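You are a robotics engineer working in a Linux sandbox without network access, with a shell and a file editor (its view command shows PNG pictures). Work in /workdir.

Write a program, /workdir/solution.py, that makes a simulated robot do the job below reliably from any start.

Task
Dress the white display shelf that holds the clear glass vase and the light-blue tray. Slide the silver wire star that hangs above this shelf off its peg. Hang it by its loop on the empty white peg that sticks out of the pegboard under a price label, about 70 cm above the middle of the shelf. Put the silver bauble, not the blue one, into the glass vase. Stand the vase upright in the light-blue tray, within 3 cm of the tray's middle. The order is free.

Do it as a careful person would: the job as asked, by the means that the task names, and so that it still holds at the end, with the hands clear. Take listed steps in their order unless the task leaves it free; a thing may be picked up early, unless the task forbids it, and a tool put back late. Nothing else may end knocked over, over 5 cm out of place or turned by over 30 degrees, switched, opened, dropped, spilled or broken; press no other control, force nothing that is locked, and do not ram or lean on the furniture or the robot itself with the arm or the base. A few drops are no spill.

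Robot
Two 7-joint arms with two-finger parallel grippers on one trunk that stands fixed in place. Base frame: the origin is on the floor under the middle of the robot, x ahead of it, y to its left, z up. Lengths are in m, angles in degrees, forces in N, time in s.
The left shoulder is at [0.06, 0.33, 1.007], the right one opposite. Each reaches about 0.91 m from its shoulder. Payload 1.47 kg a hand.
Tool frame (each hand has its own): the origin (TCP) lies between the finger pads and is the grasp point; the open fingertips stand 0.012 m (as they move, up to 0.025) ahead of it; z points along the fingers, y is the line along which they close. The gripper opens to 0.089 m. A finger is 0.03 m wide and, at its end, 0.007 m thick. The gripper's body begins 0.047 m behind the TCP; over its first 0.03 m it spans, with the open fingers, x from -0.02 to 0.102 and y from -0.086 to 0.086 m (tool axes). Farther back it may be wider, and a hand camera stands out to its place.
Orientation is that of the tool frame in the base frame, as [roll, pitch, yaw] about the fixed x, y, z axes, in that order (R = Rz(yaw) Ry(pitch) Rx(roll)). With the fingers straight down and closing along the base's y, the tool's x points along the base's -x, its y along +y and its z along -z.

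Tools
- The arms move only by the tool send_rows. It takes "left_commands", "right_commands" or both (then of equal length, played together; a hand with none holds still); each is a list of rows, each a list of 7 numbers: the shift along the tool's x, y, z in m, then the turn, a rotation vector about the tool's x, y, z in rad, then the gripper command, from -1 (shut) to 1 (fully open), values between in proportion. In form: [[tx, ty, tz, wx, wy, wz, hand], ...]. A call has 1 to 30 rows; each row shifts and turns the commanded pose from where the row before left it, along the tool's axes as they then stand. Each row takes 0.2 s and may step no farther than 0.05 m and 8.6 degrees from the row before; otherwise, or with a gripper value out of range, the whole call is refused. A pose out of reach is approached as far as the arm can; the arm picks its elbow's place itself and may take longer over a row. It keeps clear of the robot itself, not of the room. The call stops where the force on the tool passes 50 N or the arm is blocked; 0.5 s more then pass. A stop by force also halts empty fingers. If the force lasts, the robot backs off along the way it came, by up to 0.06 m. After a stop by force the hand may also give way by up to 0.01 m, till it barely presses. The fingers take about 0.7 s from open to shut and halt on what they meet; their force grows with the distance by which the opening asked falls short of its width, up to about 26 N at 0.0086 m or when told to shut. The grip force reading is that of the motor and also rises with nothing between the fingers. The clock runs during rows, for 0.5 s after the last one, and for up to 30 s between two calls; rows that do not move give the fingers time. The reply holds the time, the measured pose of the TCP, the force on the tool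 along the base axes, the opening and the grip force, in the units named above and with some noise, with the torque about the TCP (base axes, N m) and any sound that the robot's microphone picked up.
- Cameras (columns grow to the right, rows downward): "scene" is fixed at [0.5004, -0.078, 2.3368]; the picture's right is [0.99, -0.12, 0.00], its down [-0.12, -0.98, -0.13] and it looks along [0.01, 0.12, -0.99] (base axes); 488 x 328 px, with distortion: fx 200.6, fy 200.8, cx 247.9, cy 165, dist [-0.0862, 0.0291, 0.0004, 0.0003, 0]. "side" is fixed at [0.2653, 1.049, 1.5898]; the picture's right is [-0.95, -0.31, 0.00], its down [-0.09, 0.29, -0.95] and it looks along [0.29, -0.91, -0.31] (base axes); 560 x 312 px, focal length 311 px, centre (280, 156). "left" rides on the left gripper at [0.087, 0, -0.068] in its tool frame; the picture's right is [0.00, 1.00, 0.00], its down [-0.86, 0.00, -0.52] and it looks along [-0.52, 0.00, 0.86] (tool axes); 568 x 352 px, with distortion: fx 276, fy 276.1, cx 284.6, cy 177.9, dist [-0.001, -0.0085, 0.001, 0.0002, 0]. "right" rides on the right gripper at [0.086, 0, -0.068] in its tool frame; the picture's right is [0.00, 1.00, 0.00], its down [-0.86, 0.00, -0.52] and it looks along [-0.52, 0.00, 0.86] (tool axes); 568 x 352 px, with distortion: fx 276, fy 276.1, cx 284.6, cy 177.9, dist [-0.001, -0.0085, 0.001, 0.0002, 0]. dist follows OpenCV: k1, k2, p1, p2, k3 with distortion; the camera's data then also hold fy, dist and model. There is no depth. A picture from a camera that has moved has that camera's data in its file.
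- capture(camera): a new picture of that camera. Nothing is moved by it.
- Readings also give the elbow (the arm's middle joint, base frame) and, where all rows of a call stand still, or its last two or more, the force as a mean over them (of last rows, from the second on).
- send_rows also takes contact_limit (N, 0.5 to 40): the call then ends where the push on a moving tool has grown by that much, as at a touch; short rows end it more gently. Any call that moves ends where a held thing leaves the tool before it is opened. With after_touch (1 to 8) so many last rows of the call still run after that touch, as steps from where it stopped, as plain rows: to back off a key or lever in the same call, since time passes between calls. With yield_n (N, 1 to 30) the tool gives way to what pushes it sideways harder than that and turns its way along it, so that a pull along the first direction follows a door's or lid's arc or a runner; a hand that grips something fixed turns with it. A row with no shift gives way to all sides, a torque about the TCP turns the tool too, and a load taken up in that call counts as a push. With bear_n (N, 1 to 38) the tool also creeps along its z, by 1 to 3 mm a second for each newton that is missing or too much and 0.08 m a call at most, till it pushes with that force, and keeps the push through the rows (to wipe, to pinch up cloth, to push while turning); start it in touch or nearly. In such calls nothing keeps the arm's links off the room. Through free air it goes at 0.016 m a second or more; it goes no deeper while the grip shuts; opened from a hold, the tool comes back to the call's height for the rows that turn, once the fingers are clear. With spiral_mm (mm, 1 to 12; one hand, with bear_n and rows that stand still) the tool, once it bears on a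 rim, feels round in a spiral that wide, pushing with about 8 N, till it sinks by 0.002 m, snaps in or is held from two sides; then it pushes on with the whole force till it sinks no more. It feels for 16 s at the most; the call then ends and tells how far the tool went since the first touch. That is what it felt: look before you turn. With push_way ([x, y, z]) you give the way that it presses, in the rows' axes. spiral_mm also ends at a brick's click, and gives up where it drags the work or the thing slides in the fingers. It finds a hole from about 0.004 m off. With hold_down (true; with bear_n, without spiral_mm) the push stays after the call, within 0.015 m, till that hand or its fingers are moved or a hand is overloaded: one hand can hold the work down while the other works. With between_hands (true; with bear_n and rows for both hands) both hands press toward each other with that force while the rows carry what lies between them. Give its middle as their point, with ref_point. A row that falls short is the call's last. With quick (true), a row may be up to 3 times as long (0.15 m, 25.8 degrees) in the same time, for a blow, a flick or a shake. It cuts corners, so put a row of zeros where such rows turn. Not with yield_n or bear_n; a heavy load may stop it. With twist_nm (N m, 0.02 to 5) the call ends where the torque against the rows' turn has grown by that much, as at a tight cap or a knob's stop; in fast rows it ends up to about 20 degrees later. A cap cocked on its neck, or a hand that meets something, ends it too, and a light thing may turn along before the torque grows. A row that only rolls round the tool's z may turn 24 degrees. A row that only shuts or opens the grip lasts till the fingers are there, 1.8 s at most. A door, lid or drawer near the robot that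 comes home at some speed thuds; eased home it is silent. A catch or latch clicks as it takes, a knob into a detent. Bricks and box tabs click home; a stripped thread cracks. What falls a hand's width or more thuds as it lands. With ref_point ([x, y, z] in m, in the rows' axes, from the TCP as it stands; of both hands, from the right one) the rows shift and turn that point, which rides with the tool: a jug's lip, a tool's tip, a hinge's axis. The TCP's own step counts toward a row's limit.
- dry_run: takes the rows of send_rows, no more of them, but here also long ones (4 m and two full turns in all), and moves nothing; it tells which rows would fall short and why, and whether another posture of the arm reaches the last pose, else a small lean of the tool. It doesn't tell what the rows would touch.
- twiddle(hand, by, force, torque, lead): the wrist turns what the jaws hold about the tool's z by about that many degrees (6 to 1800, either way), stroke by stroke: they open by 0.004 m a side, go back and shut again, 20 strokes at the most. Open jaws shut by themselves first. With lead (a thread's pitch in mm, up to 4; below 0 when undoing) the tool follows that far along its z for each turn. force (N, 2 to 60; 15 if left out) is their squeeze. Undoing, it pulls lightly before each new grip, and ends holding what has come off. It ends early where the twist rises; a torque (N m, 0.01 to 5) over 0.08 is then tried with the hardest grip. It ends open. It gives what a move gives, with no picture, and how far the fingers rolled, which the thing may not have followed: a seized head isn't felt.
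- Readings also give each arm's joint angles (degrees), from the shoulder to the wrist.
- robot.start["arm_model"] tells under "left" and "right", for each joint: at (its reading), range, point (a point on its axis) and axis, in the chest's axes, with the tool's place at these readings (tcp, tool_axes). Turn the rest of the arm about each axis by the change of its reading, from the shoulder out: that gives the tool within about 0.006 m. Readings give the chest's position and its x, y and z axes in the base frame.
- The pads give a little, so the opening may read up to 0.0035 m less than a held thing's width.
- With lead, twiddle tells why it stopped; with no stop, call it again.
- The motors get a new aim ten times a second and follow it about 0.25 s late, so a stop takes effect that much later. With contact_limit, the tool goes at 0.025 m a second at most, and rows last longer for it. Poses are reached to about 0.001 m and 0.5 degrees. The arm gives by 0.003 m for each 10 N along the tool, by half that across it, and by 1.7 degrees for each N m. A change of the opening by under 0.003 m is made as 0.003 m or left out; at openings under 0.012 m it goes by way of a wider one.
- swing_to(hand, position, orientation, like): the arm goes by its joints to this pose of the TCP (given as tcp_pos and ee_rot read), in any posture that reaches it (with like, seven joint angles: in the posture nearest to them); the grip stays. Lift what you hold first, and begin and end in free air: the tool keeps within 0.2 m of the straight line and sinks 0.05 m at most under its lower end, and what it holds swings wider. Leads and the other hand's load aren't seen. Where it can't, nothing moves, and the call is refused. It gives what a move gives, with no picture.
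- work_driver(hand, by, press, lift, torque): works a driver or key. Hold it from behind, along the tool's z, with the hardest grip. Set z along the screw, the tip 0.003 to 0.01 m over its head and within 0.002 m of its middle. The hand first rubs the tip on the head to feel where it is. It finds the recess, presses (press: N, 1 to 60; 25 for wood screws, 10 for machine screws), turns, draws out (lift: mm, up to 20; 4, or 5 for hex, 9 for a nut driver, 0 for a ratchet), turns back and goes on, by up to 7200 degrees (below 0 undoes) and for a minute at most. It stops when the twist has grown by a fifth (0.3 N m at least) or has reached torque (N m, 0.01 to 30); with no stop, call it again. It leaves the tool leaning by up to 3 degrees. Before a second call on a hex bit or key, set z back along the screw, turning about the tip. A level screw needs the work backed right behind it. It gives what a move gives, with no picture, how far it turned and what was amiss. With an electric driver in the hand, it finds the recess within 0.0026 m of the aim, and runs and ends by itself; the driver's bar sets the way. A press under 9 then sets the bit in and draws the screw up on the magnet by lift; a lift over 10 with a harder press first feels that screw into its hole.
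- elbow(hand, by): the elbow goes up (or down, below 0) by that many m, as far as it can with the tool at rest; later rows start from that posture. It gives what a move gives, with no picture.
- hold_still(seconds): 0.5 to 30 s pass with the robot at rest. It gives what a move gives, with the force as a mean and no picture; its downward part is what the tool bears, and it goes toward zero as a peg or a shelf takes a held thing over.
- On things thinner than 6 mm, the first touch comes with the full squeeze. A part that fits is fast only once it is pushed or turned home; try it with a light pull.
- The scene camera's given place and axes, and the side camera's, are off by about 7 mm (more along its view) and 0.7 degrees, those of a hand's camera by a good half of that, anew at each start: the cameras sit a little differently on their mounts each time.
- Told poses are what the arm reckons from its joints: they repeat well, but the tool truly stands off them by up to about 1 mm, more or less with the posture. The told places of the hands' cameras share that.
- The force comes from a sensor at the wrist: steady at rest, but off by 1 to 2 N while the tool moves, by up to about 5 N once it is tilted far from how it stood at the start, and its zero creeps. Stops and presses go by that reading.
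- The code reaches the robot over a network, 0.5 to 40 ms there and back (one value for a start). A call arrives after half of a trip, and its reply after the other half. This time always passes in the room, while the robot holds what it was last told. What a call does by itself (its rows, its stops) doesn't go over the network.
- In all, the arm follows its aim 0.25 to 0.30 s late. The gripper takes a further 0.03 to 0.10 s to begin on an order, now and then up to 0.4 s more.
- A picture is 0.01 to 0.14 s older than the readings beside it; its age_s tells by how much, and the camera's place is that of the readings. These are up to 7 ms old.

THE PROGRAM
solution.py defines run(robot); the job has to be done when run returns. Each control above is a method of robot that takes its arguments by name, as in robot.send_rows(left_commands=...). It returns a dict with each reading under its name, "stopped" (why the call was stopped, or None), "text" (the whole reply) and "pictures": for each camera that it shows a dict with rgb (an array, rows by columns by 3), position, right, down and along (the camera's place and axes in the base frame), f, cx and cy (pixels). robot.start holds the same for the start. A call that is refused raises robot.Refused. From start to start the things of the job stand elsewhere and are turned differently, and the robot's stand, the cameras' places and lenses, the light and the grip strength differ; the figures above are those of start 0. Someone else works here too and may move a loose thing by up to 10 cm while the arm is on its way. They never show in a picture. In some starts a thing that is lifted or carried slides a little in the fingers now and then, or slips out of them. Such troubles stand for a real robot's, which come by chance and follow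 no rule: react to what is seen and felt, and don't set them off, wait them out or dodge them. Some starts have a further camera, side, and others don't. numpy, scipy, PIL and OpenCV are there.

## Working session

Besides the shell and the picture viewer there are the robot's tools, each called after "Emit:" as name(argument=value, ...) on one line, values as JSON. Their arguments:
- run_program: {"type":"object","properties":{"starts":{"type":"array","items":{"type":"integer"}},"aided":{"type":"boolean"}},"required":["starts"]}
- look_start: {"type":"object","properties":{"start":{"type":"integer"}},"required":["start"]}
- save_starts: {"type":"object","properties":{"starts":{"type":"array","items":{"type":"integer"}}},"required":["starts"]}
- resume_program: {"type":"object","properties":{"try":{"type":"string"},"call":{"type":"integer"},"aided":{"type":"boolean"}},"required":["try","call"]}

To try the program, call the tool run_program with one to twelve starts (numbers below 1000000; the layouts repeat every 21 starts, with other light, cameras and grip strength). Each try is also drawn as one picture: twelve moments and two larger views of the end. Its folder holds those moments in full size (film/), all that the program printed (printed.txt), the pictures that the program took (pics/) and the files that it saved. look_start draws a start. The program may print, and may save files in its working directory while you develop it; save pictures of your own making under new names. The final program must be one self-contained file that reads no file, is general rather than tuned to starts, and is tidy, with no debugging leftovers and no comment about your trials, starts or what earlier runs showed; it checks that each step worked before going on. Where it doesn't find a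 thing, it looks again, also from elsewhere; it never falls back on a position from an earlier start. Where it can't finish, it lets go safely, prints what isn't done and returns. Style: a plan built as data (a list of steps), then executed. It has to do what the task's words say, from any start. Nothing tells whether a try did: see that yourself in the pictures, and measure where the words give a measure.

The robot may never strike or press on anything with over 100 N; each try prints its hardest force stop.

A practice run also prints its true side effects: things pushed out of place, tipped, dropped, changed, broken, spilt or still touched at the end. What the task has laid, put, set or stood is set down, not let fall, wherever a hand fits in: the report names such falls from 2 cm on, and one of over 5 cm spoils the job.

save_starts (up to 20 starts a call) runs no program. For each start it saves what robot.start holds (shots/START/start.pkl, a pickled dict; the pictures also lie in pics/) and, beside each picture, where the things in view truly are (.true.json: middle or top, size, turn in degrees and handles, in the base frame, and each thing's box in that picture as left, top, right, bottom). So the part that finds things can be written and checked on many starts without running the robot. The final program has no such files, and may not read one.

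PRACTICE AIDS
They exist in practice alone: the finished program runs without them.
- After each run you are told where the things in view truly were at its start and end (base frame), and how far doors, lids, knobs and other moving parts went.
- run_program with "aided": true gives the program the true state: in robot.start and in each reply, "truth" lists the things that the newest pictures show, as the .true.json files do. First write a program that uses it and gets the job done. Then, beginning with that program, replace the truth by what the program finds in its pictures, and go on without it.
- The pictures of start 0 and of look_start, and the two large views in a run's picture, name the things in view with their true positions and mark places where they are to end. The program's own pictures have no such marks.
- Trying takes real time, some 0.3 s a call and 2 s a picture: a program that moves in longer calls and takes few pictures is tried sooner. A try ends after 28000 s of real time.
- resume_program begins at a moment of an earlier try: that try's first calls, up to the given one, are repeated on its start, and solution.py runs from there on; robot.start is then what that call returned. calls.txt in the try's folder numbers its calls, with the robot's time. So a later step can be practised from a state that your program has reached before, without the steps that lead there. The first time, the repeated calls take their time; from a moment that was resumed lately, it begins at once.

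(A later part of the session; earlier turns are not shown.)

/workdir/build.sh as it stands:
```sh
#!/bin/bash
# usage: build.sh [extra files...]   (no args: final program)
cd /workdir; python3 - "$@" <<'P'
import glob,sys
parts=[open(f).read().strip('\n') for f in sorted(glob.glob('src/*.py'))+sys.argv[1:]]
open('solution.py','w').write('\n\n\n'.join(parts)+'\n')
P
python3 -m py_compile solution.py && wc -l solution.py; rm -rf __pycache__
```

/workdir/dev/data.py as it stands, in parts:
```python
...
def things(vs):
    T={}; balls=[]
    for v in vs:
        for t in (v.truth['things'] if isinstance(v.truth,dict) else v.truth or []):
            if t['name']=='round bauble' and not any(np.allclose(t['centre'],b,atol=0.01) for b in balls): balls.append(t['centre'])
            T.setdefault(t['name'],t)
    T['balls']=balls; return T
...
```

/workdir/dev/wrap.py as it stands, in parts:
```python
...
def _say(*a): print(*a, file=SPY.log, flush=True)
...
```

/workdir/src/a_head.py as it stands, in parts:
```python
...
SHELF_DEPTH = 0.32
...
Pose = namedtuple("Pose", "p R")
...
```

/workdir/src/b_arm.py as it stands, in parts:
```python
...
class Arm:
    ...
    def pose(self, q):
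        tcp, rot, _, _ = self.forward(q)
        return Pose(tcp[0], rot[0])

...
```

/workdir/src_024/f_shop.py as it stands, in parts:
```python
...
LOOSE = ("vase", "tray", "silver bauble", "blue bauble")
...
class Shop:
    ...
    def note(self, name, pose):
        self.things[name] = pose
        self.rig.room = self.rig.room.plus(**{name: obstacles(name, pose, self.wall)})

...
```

```bash
cd /workdir && cat dev/moved.py; python3 dev/moved.py 2>&1 | tail -20
```

```text
exec(open('/workdir/dev/data.py').read())
B=pickle.load(open('/workdir/dev/balls.pkl','rb'))
for d in sorted(glob.glob('runs/%s_start*'%sys.argv[1])):
    n=int(d.split('start')[1]); T=truth(n%21); st=pickle.load(open(d+'/state.pkl','rb')); o=[]
    ref={'vase':T['faceted glass vase']['centre'],'tray':T['weighing tray floor']['top'],'silver bauble':B[n%21][0],'blue bauble':B[n%21][1],'star':T['wire star']['centre']}
    for name,p in ref.items():
        e=[np.linalg.norm(f[2][0][:2]-np.array(p)[:2]) for f in st['finds'] if f[0]==name and f[2] and f[3]>FINDERS[name][1]]
        if name=='vase': e=[np.linalg.norm(f[2][0][:2]-np.array(p)[:2]) for f in st['finds'] if f[0]==name and f[3]>0.27 and np.linalg.norm(f[2][0][:2]-st['things']['tray'][0][:2])>0.03]
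        if name=='star': e=e[:2]
        if e and max(e)>0.012: o.append((name,np.round(e,3).tolist()))
    if o: print(d,o)
Traceback (most recent call last):
  File "/workdir/dev/moved.py", line 3, in <module>
    for d in sorted(glob.glob('runs/%s_start*'%sys.argv[1])):
                                               ~~~~~~~~^^^
IndexError: list index out of range
```

```bash
cd /workdir && for r in 015 016 017 018 023 024 025 026 027; do python3 dev/moved.py $r 2>&1 | cut -c1-220; done; sed -n 150,186p src/d_find.py; sed -n 255,336p src/d_find.py
```

```text
runs/015_start21 [('silver bauble', [0.002, 0.004, 0.603])]
runs/018_start65 [('silver bauble', [0.002, 0.14, 0.003, 0.002, 0.029, 0.027])]
runs/023_start68 [('vase', [0.0, 0.002, 0.001, 0.001, 0.072, 0.072, 0.073, 0.127, 0.128, 0.128, 0.127, 0.128, 0.127])]
runs/024_start12 [('vase', [0.002, 0.002, 0.002, 0.002, 0.96, 0.12, 0.225])]
runs/024_start17 [('vase', [0.001, 0.001, 0.001, 0.001, 0.212, 0.707])]
        scores[(np.linalg.norm(p - p[i], axis=1) < 0.015) & (twist < 0.2)] = -np.inf
    return sorted(found, key=clearness, reverse=True)


def refit(views, wall, shape, pose, spread):
    fields = [line_field(view, wall, shape, pose.p) for view in views]
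    return settle(views, fields, shape, pose, spread)


def grid(*ranges):
    return np.stack(np.meshgrid(*ranges, indexing="ij"), -1).reshape(-1, len(ranges))


def shelf_area(wall, step, margin, near):
    """Places on the shelf that are that far from its back, and near a pose if one is given."""
    places = grid(np.arange(wall.x - SHELF_DEPTH, wall.x - margin, step), np.arange(-0.9, 0.9, step),
                  [wall.shelf])
    return places[np.linalg.norm((places - near.p)[:, :2], axis=1) <= MOVED] if near else places


def upright_poses(places, yaws):
    return (np.repeat(places, len(yaws), 0),
            np.tile(Rot.from_euler("z", yaws).as_matrix(), (len(places), 1, 1)))


def find_vase(views, wall, near):
    """The upright vase's foot."""
    places = shelf_area(wall, 0.005 if near else 0.008, 0.06, near)
    p, R = upright_poses(places, np.arange(0, 60, 7.5) * DEG)
    found = search(views, wall, vase_shape(0.03), VASE, p, R, [0.004, 0.004, 0, 0, 0, 3 * DEG])
    if near:
        unmoved = Pose(np.r_[near.p[:2], wall.shelf], turn(UP, yaw_of(near)))
        found.append(refit(views, wall, VASE, unmoved, [0.002, 0.002, 0, 0, 0, DEG]))
    best, *others = sorted(found, key=clearness, reverse=True)
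    rival = max((s.score for s in others if np.linalg.norm(s.pose.p - best.pose.p) > 0.008), default=0)
    pose, score = refit(views, wall, VASE, best.pose, [0.001, 0.001, 0, 0, 0, DEG])
    return Sighting(pose, min(score, 4 * (best.score - rival)))
        red, green, blue = np.moveaxis(np.log(np.maximum(blur(view.rgb, 1.0), 10)), -1, 0)
        excess = blue - (red + green) / 2
        view.maps["tint"] = excess - np.median(excess[view.gray > 0.7 * view.level])
    return view.maps["tint"]


def bauble_outline(view, p, _):
    """Points round the bauble as the view shows it, and the way outward at each."""
    distance = np.linalg.norm(p - view.eye, axis=1)[:, None, None]
    first = unit(np.cross(p - view.eye, view.R[:, 0]))[:, None]
    second = np.cross(unit(p - view.eye)[:, None], first)
    angles = np.arange(32)[:, None] * np.pi / 16
    out = np.cos(angles) * first + np.sin(angles) * second
    return p[:, None] + out * BAUBLE_RADIUS / np.sqrt(1 - (BAUBLE_RADIUS / distance) ** 2), out


def tray_outline(view, p, R):
    """Points round the tray as the view shows it, and the way outward at each."""
    points, ways = along(closed(TRAY_CORNERS), 0.012)
    points = points @ R.transpose(0, 2, 1) + p[:, None]
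    out = np.cross(UP, ways) @ R.transpose(0, 2, 1)
    points[..., 2] += TRAY_SIZE[2] * (((view.eye - points) * out).sum(-1) < 0)
    return points, out


def outline_scores(views, outline, band, contrast, p, R):
    """How clearly the pictures are bluer just inside an outline than just outside it."""
    total = seen = 0
    for view in views:
        points, out = outline(view, p, R)
        inner, outer = view.project(points - band * out), view.project(points + band * out)
        free = sample(view.free, inner) * sample(view.free, outer)
        step = np.tanh((sample(tint(view), inner) - sample(tint(view), outer)) / contrast)
        total, seen = total + (free * step).mean(1), seen + free.mean(1)
    return per_view(total, seen, views)


def has_colour(views, middles, blue):
    """Whether enough of a bauble at each of these places is in sight, and is blue or not as asked."""
    points = middles[:, None] + 0.5 * BAUBLE_RADIUS * unit(grid(*[(-1, 1)] * 3))
    total = sum(sample(tint(view) * view.free, view.project(points)).sum(1) for view in views)
    seen = sum(view.sees(points).sum(1) for view in views)
    return (seen >= 4) & ((total > 0.2 * seen) == blue)


def find_tray(views, wall, near):
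    """The middle of the tray's underside."""
    p, R = upright_poses(shelf_area(wall, 0.012, 0.05, near), np.arange(0, 180, 10) * DEG)
    i = np.argmax(outline_scores(views, tray_outline, 0.012, 0.15, p, R))
    pose = Pose(p[i], R[i])
    for band in (0.008, 0.003):
        score = partial(outline_scores, views, tray_outline, band, 0.15)
        pose, clarity = climb(score, pose, [band, band, 0, 0, 0, 10 * band], 5)
    return Sighting(pose, clarity)


def find_bauble(views, wall, near, blue=False):
    """The middle of the silver bauble on the shelf, or of the blue one."""
    places = shelf_area(wall, 0.006, 0.025, near) + BAUBLE_RADIUS * UP
    rough = outline_scores(views, bauble_outline, 0.006, 0.03, places, None)
    rough[~has_colour(views, places, blue)] = -np.inf
    score, found = partial(outline_scores, views, bauble_outline, 0.0025, 0.03), []
    for _ in range(16):
        middle = places[np.argmax(rough)]
        rough[np.linalg.norm(places - middle, axis=1) < 0.012] = -np.inf
        ball = climb(score, Pose(middle, np.eye(3)), [0.003, 0.003, 0, 0, 0, 0], 4)
        if has_colour(views, ball.pose.p[None], blue)[0]:
            found.append(ball)
    return max(found, key=clearness, default=Sighting(None, 0.0))


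def shows_bauble(views, vase, on_blue):
    """Whether a bauble shows on the vase's floor, against the blue tray or the white shelf."""
    aside = np.arange(-0.021, 0.022, 0.0015)
    places = vase.p + grid(aside, aside, [VASE_INSIDE[0, 1] + BAUBLE_RADIUS])
    contrast, enough = (-0.04, 0.5) if on_blue else (0.02, 0.3)
    return outline_scores(views, bauble_outline, 0.003, contrast, places, None).max() > enough


VASE = vase_shape(0.008)
STAR = Shape(star_wires(), 0.008, STAR_WIRE)
```

```bash
cd /workdir && cat > dev/x_move.py <<'P'
# the program's idea of a thing's place is put off just before the arm goes there; the star is left out
_make_plan = make_plan
def make_plan(job): return _make_plan(job)[:2]
def _put_off(job, name):
    wall = job.shop.wall; pose = job.things[name]; rnd = np.random.default_rng(int(abs(pose.p[1]) * 1e7))
    half = {'vase': 0.07, 'tray': 0.085, 'silver bauble': 0.035}
    for _ in range(500):
        a = rnd.uniform(0, 2 * np.pi); d = rnd.uniform(0.07, 0.10) * np.array([np.cos(a), np.sin(a), 0]); p = pose.p + d
        if not wall.x - SHELF_DEPTH + half[name] < p[0] < wall.x - half[name] - 0.01: continue
        if p[1] < job.things['new peg'].p[1] - 0.46: continue
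        if any(np.linalg.norm((p - job.things[o].p)[:2]) < half[name] + half.get(o, 0.035) + 0.02 for o in LOOSE if o != name and o in job.things): continue
        job.shop.note(name, Pose(p, pose.R)); print('put off', name, (1000 * d).round()[:2]); _say('PUT OFF', name, d); return
def _before(method, *names):
    f = getattr(Job, method)
    def g(self, *a):
        if not getattr(self, 'off_' + method, 0):
            setattr(self, 'off_' + method, 1)
            for name in names: _put_off(self, name)
        return f(self, *a)
    setattr(Job, method, g)
_before('take_bauble', 'silver bauble'); _before('let_bauble_into_vase', 'vase'); _before('take_vase', 'vase'); _before('carry_vase_to_tray', 'tray')
P
./build.sh dev/x_move.py dev/wrap.py
```

```text
1966 solution.py
```

Emit:
run_program(starts=[0,2,4,6,9,11,13,14,19,20])

```text
start 0: the program ran to its end; ended at 880 s after 256 calls; force stops 0; side effects: vase tipped; bauble was pushed out of place; picture: runs/028_start0/film.png
truly, at the start (base frame, m): wire star middle [0.596, 0.384, 1.275], turned -90.0 degrees; picture peg top [0.69, -0.011, 1.458], turned -90.0 degrees; round bauble middle [0.59, 0.142, 0.797], turned 109.0 degrees; vase top [0.557, -0.455, 0.772], turned 169.0 degrees; faceted glass vase middle [0.557, -0.455, 0.904], turned 169.0 degrees; weighing tray floor top [0.599, -0.022, 0.762], turned 7.0 degrees
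truly, at the end (base frame, m): wire star middle [0.596, 0.384, 1.275], turned -90.0 degrees; picture peg top [0.69, -0.011, 1.458], turned -90.0 degrees; round bauble middle [0.542, 0.209, 0.789], turned 64.0 degrees; vase top [0.585, 0.143, 0.808], turned -154.0 degrees; faceted glass vase middle [0.527, 0.261, 0.82], turned -154.0 degrees; weighing tray floor top [0.599, -0.022, 0.762], turned 7.0 degrees; small glitter penguin middle [0.624, -0.663, 1.138], turned -60.0 degrees; small glitter penguin middle [0.691, -0.814, 1.138], turned -80.0 degrees
put off silver bauble [ 72. -19.]
put off vase [75.  4.]
put off vase [71. 34.]
put off tray [-3. 79.]
Trouble: there is no free way for the vase.
Trouble: there is no free way for the vase.
Trouble: there is no free way for the vase.
Trouble: there is no free way for the vase.
Trouble: there is no free way for the vase.
Trouble: the vase isn't to be seen.
Trouble: the vase hasn't been found.
Trouble: the vase hasn't been found.
Trouble: the vase isn't to be seen.
Trouble: no hand can get at the vase.
Trouble: the vase isn't to be seen.
Trouble: the vase isn't between the fingers.
Trouble: the vase isn't to be seen.
Not done: stand the vase in the middle of the tray.
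calls 256 shots 101 clock 880.4 real 1137 cpu 377

start 2: the program ran to its end; ended at 257 s after 96 calls; force stops 0; side effects: none; picture: runs/028_start2/film.png
truly, at the start (base frame, m): wire star middle [0.596, 0.484, 1.275], turned -90.0 degrees; picture peg top [0.69, 0.089, 1.458], turned -90.0 degrees; round bauble middle [0.751, 0.205, 0.797], turned -16.0 degrees; vase top [0.705, -0.325, 0.772], turned 46.0 degrees; faceted glass vase middle [0.705, -0.325, 0.904], turned 46.0 degrees; weighing tray floor top [0.654, -0.109, 0.762], turned 92.0 degrees; small glitter penguin middle [0.624, -0.563, 1.138], turned -60.0 degrees
truly, at the end (base frame, m): wire star middle [0.596, 0.484, 1.275], turned -90.0 degrees; picture peg top [0.69, 0.089, 1.458], turned -90.0 degrees; round bauble middle [0.633, -0.105, 0.807], turned -126.0 degrees; vase top [0.653, -0.105, 0.774], turned 45.0 degrees; faceted glass vase middle [0.653, -0.105, 0.906], turned 45.0 degrees; weighing tray floor top [0.654, -0.109, 0.762], turned 91.0 degrees; small glitter penguin middle [0.624, -0.563, 1.138], turned -60.0 degrees; small glitter penguin middle [0.691, -0.714, 1.138], turned -80.0 degrees
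put off silver bauble [ -5. -73.]
put off vase [-93. -11.]
put off vase [-90. -16.]
put off tray [-54.  75.]
calls 96 shots 34 clock 256.9 real 340 cpu 54

start 4: the program ran to its end; ended at 282 s after 103 calls; force stops 0; side effects: none; picture: runs/028_start4/film.png
truly, at the start (base frame, m): wire star middle [0.496, 0.534, 1.275], turned -90.0 degrees; picture peg top [0.59, 0.139, 1.458], turned -90.0 degrees; round bauble middle [0.622, 0.054, 0.797], turned 144.0 degrees; vase top [0.558, -0.318, 0.772], turned 177.0 degrees; faceted glass vase middle [0.558, -0.318, 0.904], turned 177.0 degrees; weighing tray floor top [0.486, 0.087, 0.762], turned 91.0 degrees; small glitter penguin middle [0.524, -0.513, 1.138], turned -60.0 degrees; small glitter penguin middle [0.591, -0.664, 1.138], turned -80.0 degrees
truly, at the end (base frame, m): wire star middle [0.496, 0.534, 1.275], turned -90.0 degrees; picture peg top [0.59, 0.139, 1.458], turned -90.0 degrees; round bauble middle [0.504, 0.086, 0.803], turned 138.0 degrees; vase top [0.486, 0.089, 0.774], turned -126.0 degrees; faceted glass vase middle [0.486, 0.089, 0.906], turned -126.0 degrees; weighing tray floor top [0.486, 0.087, 0.762], turned 91.0 degrees; small glitter penguin middle [0.524, -0.513, 1.138], turned -60.0 degrees; small glitter penguin middle [0.591, -0.664, 1.138], turned -80.0 degrees; small glitter penguin middle [0.539, -0.84, 1.138], turned -87.0 degrees
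put off silver bauble [-2. 87.]
put off vase [-69.  14.]
put off vase [-71.  22.]
put off tray [97.  5.]
calls 103 shots 35 clock 282.4 real 363 cpu 59

start 6: the program ran to its end; ended at 238 s after 91 calls; force stops 0; side effects: none; picture: runs/028_start6/film.png
truly, at the start (base frame, m): wire star middle [0.546, 0.434, 1.275], turned -90.0 degrees; picture peg top [0.64, 0.039, 1.458], turned -90.0 degrees; round bauble middle [0.703, -0.096, 0.797], turned -4.0 degrees; vase top [0.499, -0.36, 0.772], turned 63.0 degrees; faceted glass vase middle [0.499, -0.36, 0.904], turned 63.0 degrees; weighing tray floor top [0.531, -0.08, 0.762], turned -30.0 degrees; small glitter penguin middle [0.574, -0.613, 1.138], turned -60.0 degrees
truly, at the end (base frame, m): wire star middle [0.546, 0.434, 1.275], turned -90.0 degrees; picture peg top [0.64, 0.039, 1.458], turned -90.0 degrees; round bauble middle [0.512, -0.081, 0.81], turned -96.0 degrees; vase top [0.533, -0.076, 0.774], turned 69.0 degrees; faceted glass vase middle [0.533, -0.076, 0.906], turned 69.0 degrees; weighing tray floor top [0.531, -0.08, 0.762], turned -30.0 degrees; small glitter penguin middle [0.574, -0.613, 1.138], turned -60.0 degrees; small glitter penguin middle [0.641, -0.764, 1.138], turned -80.0 degrees
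put off silver bauble [-39.  72.]
put off vase [ 63. -48.]
put off vase [ 75. -38.]
put off tray [ -7. -83.]
calls 91 shots 30 clock 238.1 real 314 cpu 52

start 9: the program ran to its end; ended at 230 s after 95 calls; force stops 0; side effects: none; picture: runs/028_start9/film.png
truly, at the start (base frame, m): wire star middle [0.546, 0.384, 1.275], turned -90.0 degrees; picture peg top [0.64, -0.011, 1.458], turned -90.0 degrees; round bauble middle [0.541, 0.05, 0.797], turned 19.0 degrees; vase top [0.554, -0.375, 0.772], turned -179.0 degrees; faceted glass vase middle [0.554, -0.375, 0.904], turned -179.0 degrees; weighing tray floor top [0.5, -0.147, 0.762], turned 173.0 degrees; small glitter penguin middle [0.574, -0.663, 1.138], turned -60.0 degrees
truly, at the end (base frame, m): wire star middle [0.546, 0.384, 1.275], turned -90.0 degrees; picture peg top [0.64, -0.011, 1.458], turned -90.0 degrees; round bauble middle [0.496, -0.165, 0.81], turned -16.0 degrees; vase top [0.502, -0.146, 0.774], turned -179.0 degrees; faceted glass vase middle [0.502, -0.146, 0.906], turned -179.0 degrees; weighing tray floor top [0.5, -0.147, 0.762], turned 173.0 degrees; small glitter penguin middle [0.574, -0.663, 1.138], turned -60.0 degrees
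put off silver bauble [71. 18.]
put off vase [41. 61.]
put off vase [85. 14.]
put off tray [88.  8.]
calls 95 shots 32 clock 230.1 real 317 cpu 55

start 11: the program ran to its end; ended at 229 s after 91 calls; force stops 0; side effects: none; picture: runs/028_start11/film.png
truly, at the start (base frame, m): wire star middle [0.546, 0.384, 1.275], turned -90.0 degrees; picture peg top [0.64, -0.011, 1.458], turned -90.0 degrees; round bauble middle [0.558, 0.118, 0.797], turned 50.0 degrees; vase top [0.583, -0.378, 0.772], turned 87.0 degrees; faceted glass vase middle [0.583, -0.378, 0.904], turned 87.0 degrees; weighing tray floor top [0.568, -0.051, 0.762], turned 178.0 degrees; small glitter penguin middle [0.574, -0.663, 1.138], turned -60.0 degrees
truly, at the end (base frame, m): wire star middle [0.546, 0.384, 1.275], turned -90.0 degrees; picture peg top [0.64, -0.011, 1.458], turned -90.0 degrees; round bauble middle [0.551, -0.062, 0.811], turned -57.0 degrees; vase top [0.569, -0.051, 0.774], turned 87.0 degrees; faceted glass vase middle [0.569, -0.051, 0.906], turned 87.0 degrees; weighing tray floor top [0.568, -0.051, 0.762], turned 178.0 degrees; small glitter penguin middle [0.574, -0.663, 1.138], turned -60.0 degrees
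put off silver bauble [-93. -12.]
put off vase [41. 64.]
put off vase [-9. 92.]
put off tray [-31. -78.]
calls 91 shots 31 clock 229.3 real 315 cpu 54

start 13: the program ran to its end; ended at 507 s after 181 calls; force stops 0; side effects: none; picture: runs/028_start13/film.png
truly, at the start (base frame, m): wire star middle [0.596, 0.434, 1.275], turned -90.0 degrees; picture peg top [0.69, 0.039, 1.458], turned -90.0 degrees; round bauble middle [0.645, 0.263, 0.797], turned 40.0 degrees; vase top [0.61, -0.091, 0.772], turned -180.0 degrees; faceted glass vase middle [0.61, -0.091, 0.904], turned -180.0 degrees; weighing tray floor top [0.618, 0.111, 0.762], turned 7.0 degrees; small glitter penguin middle [0.624, -0.613, 1.138], turned -60.0 degrees
truly, at the end (base frame, m): wire star middle [0.596, 0.434, 1.275], turned -90.0 degrees; picture peg top [0.69, 0.039, 1.458], turned -90.0 degrees; round bauble middle [0.629, 0.128, 0.809], turned 0.0 degrees; vase top [0.617, 0.113, 0.774], turned -134.0 degrees; faceted glass vase middle [0.617, 0.113, 0.906], turned -134.0 degrees; weighing tray floor top [0.618, 0.111, 0.762], turned 7.0 degrees; small glitter penguin middle [0.624, -0.613, 1.138], turned -60.0 degrees
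put off silver bauble [11. 85.]
Trouble: the silver bauble isn't to be seen.
Trouble: the left arm fell short of its aim.
Trouble: no hand can get at the silver bauble.
Trouble: the bauble lies on the shelf.
put off vase [ 57. -52.]
Trouble: the hand met the vase.
Trouble: the hand met the vase.
put off vase [ 46. -82.]
put off tray [-50.  56.]
Trouble: there is no free way for the vase.
Trouble: there is no free way for the vase.
Trouble: there is no free way for the vase.
Trouble: there is no free way for the vase.
Trouble: no hand can get at the vase.
Trouble: the vase doesn't stand in the tray's middle.
calls 181 shots 55 clock 506.9 real 597 cpu 129

start 14: the program ran to its end; ended at 265 s after 97 calls; force stops 0; side effects: none; picture: runs/028_start14/film.png
truly, at the start (base frame, m): wire star middle [0.546, 0.484, 1.275], turned -90.0 degrees; picture peg top [0.64, 0.089, 1.458], turned -90.0 degrees; round bauble middle [0.682, 0.043, 0.797], turned -91.0 degrees; vase top [0.608, -0.351, 0.772], turned 44.0 degrees; faceted glass vase middle [0.608, -0.351, 0.904], turned 44.0 degrees; weighing tray floor top [0.514, 0.177, 0.762], turned 180.0 degrees; small glitter penguin middle [0.574, -0.563, 1.138], turned -60.0 degrees
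truly, at the end (base frame, m): wire star middle [0.546, 0.484, 1.275], turned -90.0 degrees; picture peg top [0.64, 0.089, 1.458], turned -90.0 degrees; round bauble middle [0.499, 0.174, 0.81], turned -112.0 degrees; vase top [0.517, 0.174, 0.774], turned 45.0 degrees; faceted glass vase middle [0.517, 0.174, 0.906], turned 45.0 degrees; weighing tray floor top [0.514, 0.177, 0.762], turned 180.0 degrees; small glitter penguin middle [0.574, -0.563, 1.138], turned -60.0 degrees; small glitter penguin middle [0.641, -0.714, 1.138], turned -80.0 degrees; small glitter penguin middle [0.589, -0.89, 1.138], turned -87.0 degrees
put off silver bauble [-58. -40.]
put off vase [62. 46.]
put off vase [-79. -10.]
put off tray [ 37. -71.]
calls 97 shots 32 clock 265.2 real 353 cpu 56

start 19: the program ran to its end; ended at 238 s after 92 calls; force stops 0; side effects: none; picture: runs/028_start19/film.png
truly, at the start (base frame, m): wire star middle [0.546, 0.384, 1.275], turned -90.0 degrees; picture peg top [0.64, -0.011, 1.458], turned -90.0 degrees; round bauble middle [0.625, 0.031, 0.797], turned 6.0 degrees; vase top [0.57, -0.448, 0.772], turned -162.0 degrees; faceted glass vase middle [0.57, -0.448, 0.904], turned -162.0 degrees; weighing tray floor top [0.577, -0.171, 0.762], turned -65.0 degrees; small glitter penguin middle [0.574, -0.663, 1.138], turned -60.0 degrees
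truly, at the end (base frame, m): wire star middle [0.546, 0.384, 1.275], turned -90.0 degrees; picture peg top [0.64, -0.011, 1.458], turned -90.0 degrees; round bauble middle [0.571, -0.191, 0.81], turned -105.0 degrees; vase top [0.577, -0.17, 0.774], turned -162.0 degrees; faceted glass vase middle [0.577, -0.17, 0.906], turned -162.0 degrees; weighing tray floor top [0.577, -0.171, 0.762], turned -65.0 degrees; small glitter penguin middle [0.574, -0.663, 1.138], turned -60.0 degrees; small glitter penguin middle [0.641, -0.814, 1.138], turned -80.0 degrees
put off silver bauble [ 79. -52.]
put off vase [ 92. -10.]
put off vase [70. 67.]
put off tray [-19. -79.]
calls 92 shots 31 clock 237.9 real 308 cpu 54

start 20: the program ran to its end; ended at 259 s after 94 calls; force stops 0; side effects: none; picture: runs/028_start20/film.png
truly, at the start (base frame, m): wire star middle [0.596, 0.484, 1.275], turned -90.0 degrees; picture peg top [0.69, 0.089, 1.458], turned -90.0 degrees; round bauble middle [0.755, 0.162, 0.797], turned -51.0 degrees; vase top [0.568, -0.269, 0.772], turned 145.0 degrees; faceted glass vase middle [0.568, -0.269, 0.904], turned 145.0 degrees; weighing tray floor top [0.575, -0.024, 0.762], turned 85.0 degrees; small glitter penguin middle [0.624, -0.563, 1.138], turned -60.0 degrees
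truly, at the end (base frame, m): wire star middle [0.596, 0.484, 1.275], turned -90.0 degrees; picture peg top [0.69, 0.089, 1.458], turned -90.0 degrees; round bauble middle [0.56, -0.005, 0.81], turned -83.0 degrees; vase top [0.575, -0.023, 0.774], turned 130.0 degrees; faceted glass vase middle [0.575, -0.023, 0.906], turned 130.0 degrees; weighing tray floor top [0.575, -0.024, 0.762], turned 85.0 degrees; small glitter penguin middle [0.624, -0.563, 1.138], turned -60.0 degrees; small glitter penguin middle [0.691, -0.714, 1.138], turned -80.0 degrees
put off silver bauble [-44. -69.]
put off vase [ 24. -67.]
put off vase [55. 48.]
put off tray [83. 56.]
Trouble: there is no free way for the vase.
calls 94 shots 33 clock 259.2 real 349 cpu 58
```

```bash
cd /workdir && ls && ls runs | tail -30 && cat build.sh && wc -l src/* && cat dev/x_move.py
```

```text
build.sh
dev
pics
runs
shots
solution.py
src
src_015
src_017
src_024
start0
tab.py
v
025_start1
025_start10
025_start12
025_start13
025_start15
025_start16
025_start17
025_start7
025_start9
026_start12
026_start16
026_start17
027_start0
027_start1
027_start10
027_start13
027_start2
027_start5
027_start7
027_start8
028_start0
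028_start11
028_start13
028_start14
028_start19
028_start2
028_start20
028_start4
028_start6
028_start9
#!/bin/bash
# usage: build.sh [extra files...]   (no args: final program)
cd /workdir; python3 - "$@" <<'P'
import glob,sys
parts=[open(f).read().strip('\n') for f in sorted(glob.glob('src/*.py'))+sys.argv[1:]]
open('solution.py','w').write('\n\n\n'.join(parts)+'\n')
P
python3 -m py_compile solution.py && wc -l solution.py; rm -rf __pycache__
  134 src/a_head.py
  150 src/b_arm.py
  190 src/c_view.py
  352 src/d_find.py
  255 src/e_rig.py
  196 src/f_shop.py
  139 src/g_routes.py
  349 src/h_job.py
   67 src/i_plan.py
 1832 total
# the program's idea of a thing's place is put off just before the arm goes there; the star is left out
_make_plan = make_plan
def make_plan(job): return _make_plan(job)[:2]
def _put_off(job, name):
    wall = job.shop.wall; pose = job.things[name]; rnd = np.random.default_rng(int(abs(pose.p[1]) * 1e7))
    half = {'vase': 0.07, 'tray': 0.085, 'silver bauble': 0.035}
    for _ in range(500):
        a = rnd.uniform(0, 2 * np.pi); d = rnd.uniform(0.07, 0.10) * np.array([np.cos(a), np.sin(a), 0]); p = pose.p + d
        if not wall.x - SHELF_DEPTH + half[name] < p[0] < wall.x - half[name] - 0.01: continue
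        if p[1] < job.things['new peg'].p[1] - 0.46: continue
        if any(np.linalg.norm((p - job.things[o].p)[:2]) < half[name] + half.get(o, 0.035) + 0.02 for o in LOOSE if o != name and o in job.things): continue
        job.shop.note(name, Pose(p, pose.R)); print('put off', name, (1000 * d).round()[:2]); _say('PUT OFF', name, d); return
def _before(method, *names):
    f = getattr(Job, method)
    def g(self, *a):
        if not getattr(self, 'off_' + method, 0):
            setattr(self, 'off_' + method, 1)
            for name in names: _put_off(self, name)
        return f(self, *a)
    setattr(Job, method, g)
_before('take_bauble', 'silver bauble'); _before('let_bauble_into_vase', 'vase'); _before('take_vase', 'vase'); _before('carry_vase_to_tray', 'tray')
```

```bash
cd /workdir && cat src/h_job.py
```

```text
# ---------------------------------------------------------------- the steps of the job

# What a hand holds, how, where it came from, and the upward force on that hand while it was empty.
Hold = namedtuple("Hold", "hand name grasp home empty")
OPENINGS = {"vase": RIM_OPENING, "star": WIRE_OPENING, "silver bauble": BAUBLE_OPENING}
LEAST_WIDTHS = {"vase": 0.001, "star": 0.001, "silver bauble": 0.045}
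WEIGHTS = {"vase": VASE_WEIGHT, "star": STAR_WEIGHT}


class Job:
    """The steps. Each one checks its own result and raises Trouble if that isn't right."""

    def __init__(self, robot):
        self.rig = Rig(robot)
        self.shop = Shop(self.rig)
        self.things = self.shop.things
        self.hold = None

    # Taking and carrying.

    def clear_hands(self):
        for hand in HANDS:
            self.shop.rest(hand)
            if self.rig.asked[hand] < WIDE_OPEN:
                self.rig.grip(hand, WIDE_OPEN)

    def reach(self, name, hands, opening, routes, touching):
        """Bring a hand in front of a thing, following the thing if it was moved meanwhile."""
        rig = self.rig
        for _ in range(4):
            choice = rig.choose_among(hands, routes(), touching=touching, opening=opening)
            if not choice:
                for hand in hands:
                    self.shop.rest(hand)
                choice = rig.choose_among(hands, routes(), touching=touching, opening=opening)
            if not choice:
                raise Trouble(f"no hand can get at the {name}")
            hand = choice.hand
            if opening is not None:
                rig.grip(hand, opening)
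            rig.travel(choice)
            self.shop.spot(name, [other(hand)], [rig.picture(hand)])
            self.shop.rest(other(hand))
            poses = rig.go_on(hand, routes(), touching)
            if poses:
                return hand, poses
        raise Trouble(f"the {name} isn't where the hand comes for it")

    def seize(self, name, hands, routes, touching):
        """Move in and shut the fingers on a thing."""
        rig = self.rig
        hand, (before, grasp, *_) = self.reach(name, hands, OPENINGS[name], routes, touching)
        rig.glide(hand, before)
        empty = rig.force(hand)[2]
        if rig.glide(hand, grasp, pace=0.005, touch=4):
            rig.glide(hand, before, pace=0.01)
            raise Trouble(f"the fingers met something on their way to the {name}")
        rig.grip(hand, 0.0)
        home = self.things[name]
        self.hold = Hold(hand, name, compose(inverse(home), grasp), home, empty)
        self.check_hold()

    def holding(self):
        return bool(self.hold) and self.rig.width(self.hold.hand) > LEAST_WIDTHS[self.hold.name]

    def check_hold(self):
        if not self.holding():
            raise Trouble(f"the {self.hold.name} isn't between the fingers")

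    def hangs(self):
        """Whether the held thing's weight is on the hand."""
        hand, name, _, _, empty = self.hold
        weight = empty - self.rig.force(hand)[2]
        self.check_hold()
        return weight > WEIGHTS[name] / 2

    def believe(self, pose):
        """Take the held thing to be at this pose now."""
        self.hold = self.hold._replace(grasp=compose(inverse(pose), self.rig.pose(self.hold.hand)))

    def carried(self):
        """Where the held thing is now."""
        hand, name, grasp, *_ = self.hold
        self.shop.note(name, compose(self.rig.pose(hand), inverse(grasp)))
        return self.things[name]

    def carry(self, *poses, **options):
        """Move the held thing through these poses of its own."""
        hand, _, grasp, *_ = self.hold
        touched = self.rig.glide(hand, *[compose(pose, grasp) for pose in poses], **options)
        self.carried()
        self.check_hold()
        return touched

    def pick_path(self, paths, touching):
        """The best of the held thing's paths that the arm can follow from where it is."""
        hand, name, grasp, *_ = self.hold
        routes = [Route(cost, poses[1:]) for cost, poses in carrying([Grasp(0, grasp)], paths)]
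        tools = self.rig.go_on(hand, routes, touching)
        if not tools:
            raise Trouble(f"there is no free way for the {name}")
        return [compose(tool, inverse(grasp)) for tool in tools[:-1]]

    def regard(self, helped=False):
        """See how the held thing sits in the fingers now, and give that hand's view.

        The other hand looks too, if it is asked to or if one view isn't enough.
        """
        rig, (hand, name, *_) = self.rig, self.hold
        tool, expected, own = rig.pose(hand), self.carried(), rig.picture(hand)
        side = np.sign(rig.arms[other(hand)].shoulder[1])
        offsets = FROM_ABOVE if name == "vase" else [(-0.24, 0.27 * side, z) for z in (0.08, 0.2, -0.05)]
        more = self.shop.looks(*[([other(hand)], expected.p + 0.09 * UP, offset, UP) for offset in offsets])
        best = Sighting(expected, 0.25)
        for views in view_sets([own, *itertools.islice(more, int(helped))], more):
            best = max(best, find_held(views, self.shop.wall, name, expected, tool), key=clearness)
            if best.score > 0.37:
                break
        self.believe(best.pose)
        self.carried()
        self.shop.rest(other(hand))
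        return own

    def release(self):
        """Open the fingers and draw them back."""
        rig, (hand, name, *_) = self.rig, self.hold
        rig.grip(hand, max(OPENINGS[name], rig.width(hand) + 0.015))
        self.hold, rig.load[hand] = None, NO_LOAD
        rig.glide(hand, backed(rig.pose(hand), STANDOFF), pace=0.005, touch=5)

    # The bauble.

    def mouth(self):
        return self.things["vase"].p + VASE_HEIGHT * UP

    def take_bauble(self):
        rig, name = self.rig, "silver bauble"
        releases = release_routes(self.mouth(), 0.006 * UP, None)
        hands = [hand for hand in HANDS if rig.choose(hand, releases, ["vase"], BAUBLE_OPENING)]
        self.seize(name, hands, lambda: bauble_routes(self.things[name].p), [name])
        hand, _, grasp, home, _ = self.hold
        if abs(rig.width(hand) - 2 * BAUBLE_RADIUS) > 0.004:
            self.release()
            raise Trouble("the bauble isn't well between the fingers")
        self.carry(shifted(home, 0.04 * UP), pace=0.01)
        rig.load[hand] = np.array([[*inverse(grasp).p, BAUBLE_RADIUS + 0.002]])
        self.shop.forget(name)

    def let_bauble_into_vase(self):
        hand, held = self.hold.hand, inverse(self.hold.grasp)
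        _, (above, lowest, _) = self.reach(
            "vase", [hand], None, lambda: release_routes(self.mouth(), held.p, held.R[:, 2]), ["vase"])
        if self.rig.glide(hand, above, lowest, pace=0.005, touch=4):
            self.rig.glide(hand, above, pace=0.01)
            raise Trouble("the hand met the vase")
        self.check_hold()
        self.release()

    def put_bauble_back(self):
        hand, _, grasp, home, _ = self.hold
        tool = compose(home, grasp)
        self.shop.rest(hand)
        choice = self.rig.choose(hand, [Route(0.0, [shifted(tool, 0.04 * UP)])])
        if not choice:
            raise Trouble("there is no free way back for the bauble")
        self.rig.travel(choice)
        self.put_down()

    def look_into_vase(self):
        target = self.things["vase"].p + 0.12 * UP
        views = list(self.shop.looks((HANDS, target, (-0.01, 0.0, 0.36)), (HANDS, target, (-0.09, 0.0, 0.34))))
        self.shop.spot("vase", HANDS, views)
        return views

    def check_bauble(self):
        loose = self.things.get("silver bauble")
        if loose and level_distance(loose, self.things["vase"]) > BAUBLE_RADIUS:
            raise Trouble("the bauble lies on the shelf")
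        views = self.look_into_vase()
        vase, tray = self.things["vase"], self.things.get("tray")
        if not shows_bauble(views, vase, on_blue=tray and level_distance(vase, tray) < 0.05):
            raise Trouble("no bauble shows in the vase")
        self.shop.forget("silver bauble")

    # The vase.

    def tray_floor(self):
        return self.things["tray"].p + TRAY_FLOOR * UP

    def take_vase(self):
        def routes():
            paths = vase_paths(self.rig.room, self.things["vase"], self.tray_floor())
            return carrying(vase_grasps(), paths)

        self.seize("vase", HANDS, routes, ["vase"])
        self.carry(shifted(self.hold.home, 0.015 * UP), pace=0.005)

    def vase_over_rim(self):
        inset = TRAY_SIZE / 2 - np.abs(place(inverse(self.things["tray"]), self.carried().p))
        return abs(inset[:2].min()) < VASE_OUTSIDE[0, 0] + 0.006

    def secure_vase(self):
        """Make sure that the vase hangs on the hand by enough of its wall, for it may have slid.

        Where it can stand free, it is taken anew. On the tray's rim it mustn't be let go.
        """
        for _ in range(5):
            hangs = self.hangs()
            if not hangs:
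                self.rig.grip(self.hold.hand, 0.0)
                p, R = self.carried()
                self.believe(Pose(np.r_[p[:2], self.shop.wall.shelf + TRAY_SIZE[2] / 2], R))
            self.regard()
            deep, over_rim = self.hold.grasp.p[2] < VASE_HEIGHT - 0.006, self.vase_over_rim()
            if hangs and (deep or over_rim):
                return
            if over_rim:
                self.carry(shifted(self.carried(), 0.015 * UP), pace=0.005)
            else:
                self.put_down()
                self.take_vase()
        raise Trouble("the vase doesn't stay in the fingers")

    def carry_vase(self, goal):
        """Bring the vase, upright, to just above a place. It is looked to after each jolt."""
        for _ in range(8):
            self.shop.rest(other(self.hold.hand))
            path = self.pick_path(vase_paths(self.rig.room, self.carried(), goal), ["vase"])
            if not self.carry(*path[1:-1], pace=0.01, touch=4):
                return
            self.secure_vase()
        raise Trouble("the vase keeps being jolted on its way")

    def carry_vase_to_tray(self):
        for _ in range(4):
            self.carry_vase(self.tray_floor())
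            tray = self.shop.spot("tray", [other(self.hold.hand)], [self.regard()])
            vase = self.carried()
            if level_distance(vase, tray) < 0.006 and vase.R[2, 2] > np.cos(3.5 * DEG):
                return
        raise Trouble("the vase doesn't come to rest over the tray's middle")

    def set_vase_down(self):
        vase, floor = self.carried(), self.tray_floor()[2]
        if not self.carry(Pose(np.r_[vase.p[:2], floor - 0.015], vase.R), pace=0.002, touch=5):
            raise Trouble("the vase has met no floor")
        if self.carried().p[2] > floor + 0.008:
            raise Trouble("the vase has met something above the tray's floor")
        self.release()

    def put_vase_back(self):
        self.carry_vase(self.hold.home.p)
        self.put_down()

    def check_vase(self):
        tray = self.shop.spot("tray", HANDS, self.look_into_vase())
        if level_distance(self.things["vase"], tray) > 0.02:
            raise Trouble("the vase doesn't stand in the tray's middle")

    # The star.

    def entries(self, peg):
        return star_entries(self.rig.room, self.shop.wall, self.things[peg])

    def peg_at(self, star):
        """The peg that is nearest to the star's loop."""
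        loop = place(star, STAR_EYE)
        return min((self.things[name] for name in STAR_AND_PEGS[1:]), key=lambda peg: abs(peg.p - loop)[1])

    def take_star(self):
        def routes():
            star = self.things["star"]
            lifted, free = star_exits(star, self.peg_at(star))
            paths = [Route(cost, [star, lifted, *poses])
                     for cost, poses in star_crossings(free, self.entries("new peg"))]
            return carrying(star_grasps(), paths)

        self.seize("star", HANDS, routes, STAR_AND_PEGS)
        self.carry(shifted(self.hold.home, 0.012 * UP), pace=0.004)
        if not self.hangs():
            self.carry(self.hold.home, pace=0.003, touch=4)
            self.release()
            raise Trouble("the star hasn't come up with the hand")

    def ease_star(self, *poses):
        """Move the star gently through poses. At a touch, back off a little and give False."""
        start = self.carried()
        if not self.carry(*poses, pace=0.01, touch=3):
            return True
        star = self.carried()
        back = start.p - star.p
        self.carry(shifted(star, back * 0.008 / max(np.linalg.norm(back), 0.008)))
        return False

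    def slide_star_off(self):
        """Free the star from the peg that it is on or at, if any."""
        touched = False
        for _ in range(4):
            self.regard(helped=touched)
            star = self.carried()
            peg, eye = self.peg_at(star), place(star, STAR_EYE)
            if abs(eye - peg.p)[1] > 0.05 or eye[0] < peg.p[0] + PEG_TIP[0] - 0.015:
                return
            touched = not self.ease_star(*star_exits(star, peg))
        raise Trouble("the star keeps catching on the peg")

    def bring_star_before(self, peg):
        """Take the star to the front of a peg. Gives the poses that thread it on from there."""
        path = self.pick_path(star_crossings(self.carried(), self.entries(peg)), STAR_AND_PEGS)
        if not self.ease_star(*path[1:4]):
            self.ease_star(shifted(self.carried(), -0.02 * AHEAD))
            raise Trouble("the star has met something on its way")
        return path[4:]

    def hang_star(self, peg="new peg"):
        rig, hand = self.rig, self.hold.hand
        self.bring_star_before(peg)
        self.regard(helped=True)
        *way, seat = self.bring_star_before(peg)
        if not self.ease_star(*way):
            raise Trouble("the star's loop has met the peg")
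        free = rig.force(hand)
        for height in np.arange(0.008, -0.012, -0.001):
            self.carry(shifted(seat, height * UP))
            if rig.force(hand)[2] - free[2] > 0.4 * STAR_WEIGHT:
                return self.release()
        raise Trouble("the peg doesn't take the star's weight")

    def put_star_back(self):
        self.slide_star_off()
        self.hang_star("old peg")

    def check_star(self):
        off = place(self.shop.spot("star"), STAR_APEX) - self.things["new peg"].p
        if off[0] < 0 or np.linalg.norm(off[1:]) > 0.012:
            raise Trouble("the star doesn't hang on the empty peg")

    # After trouble.

    def put_down(self):
        """Lower what the hand holds until it rests on something, and let go of it."""
        p, R = self.carried()
        self.carry(Pose(np.r_[p[:2], self.shop.wall.shelf - 0.02], R), pace=0.003, touch=4)
        self.release()

    def let_go_if_lost(self):
        """Take back a hand that has lost its thing."""
        if self.hold and not self.holding():
            self.release()
```

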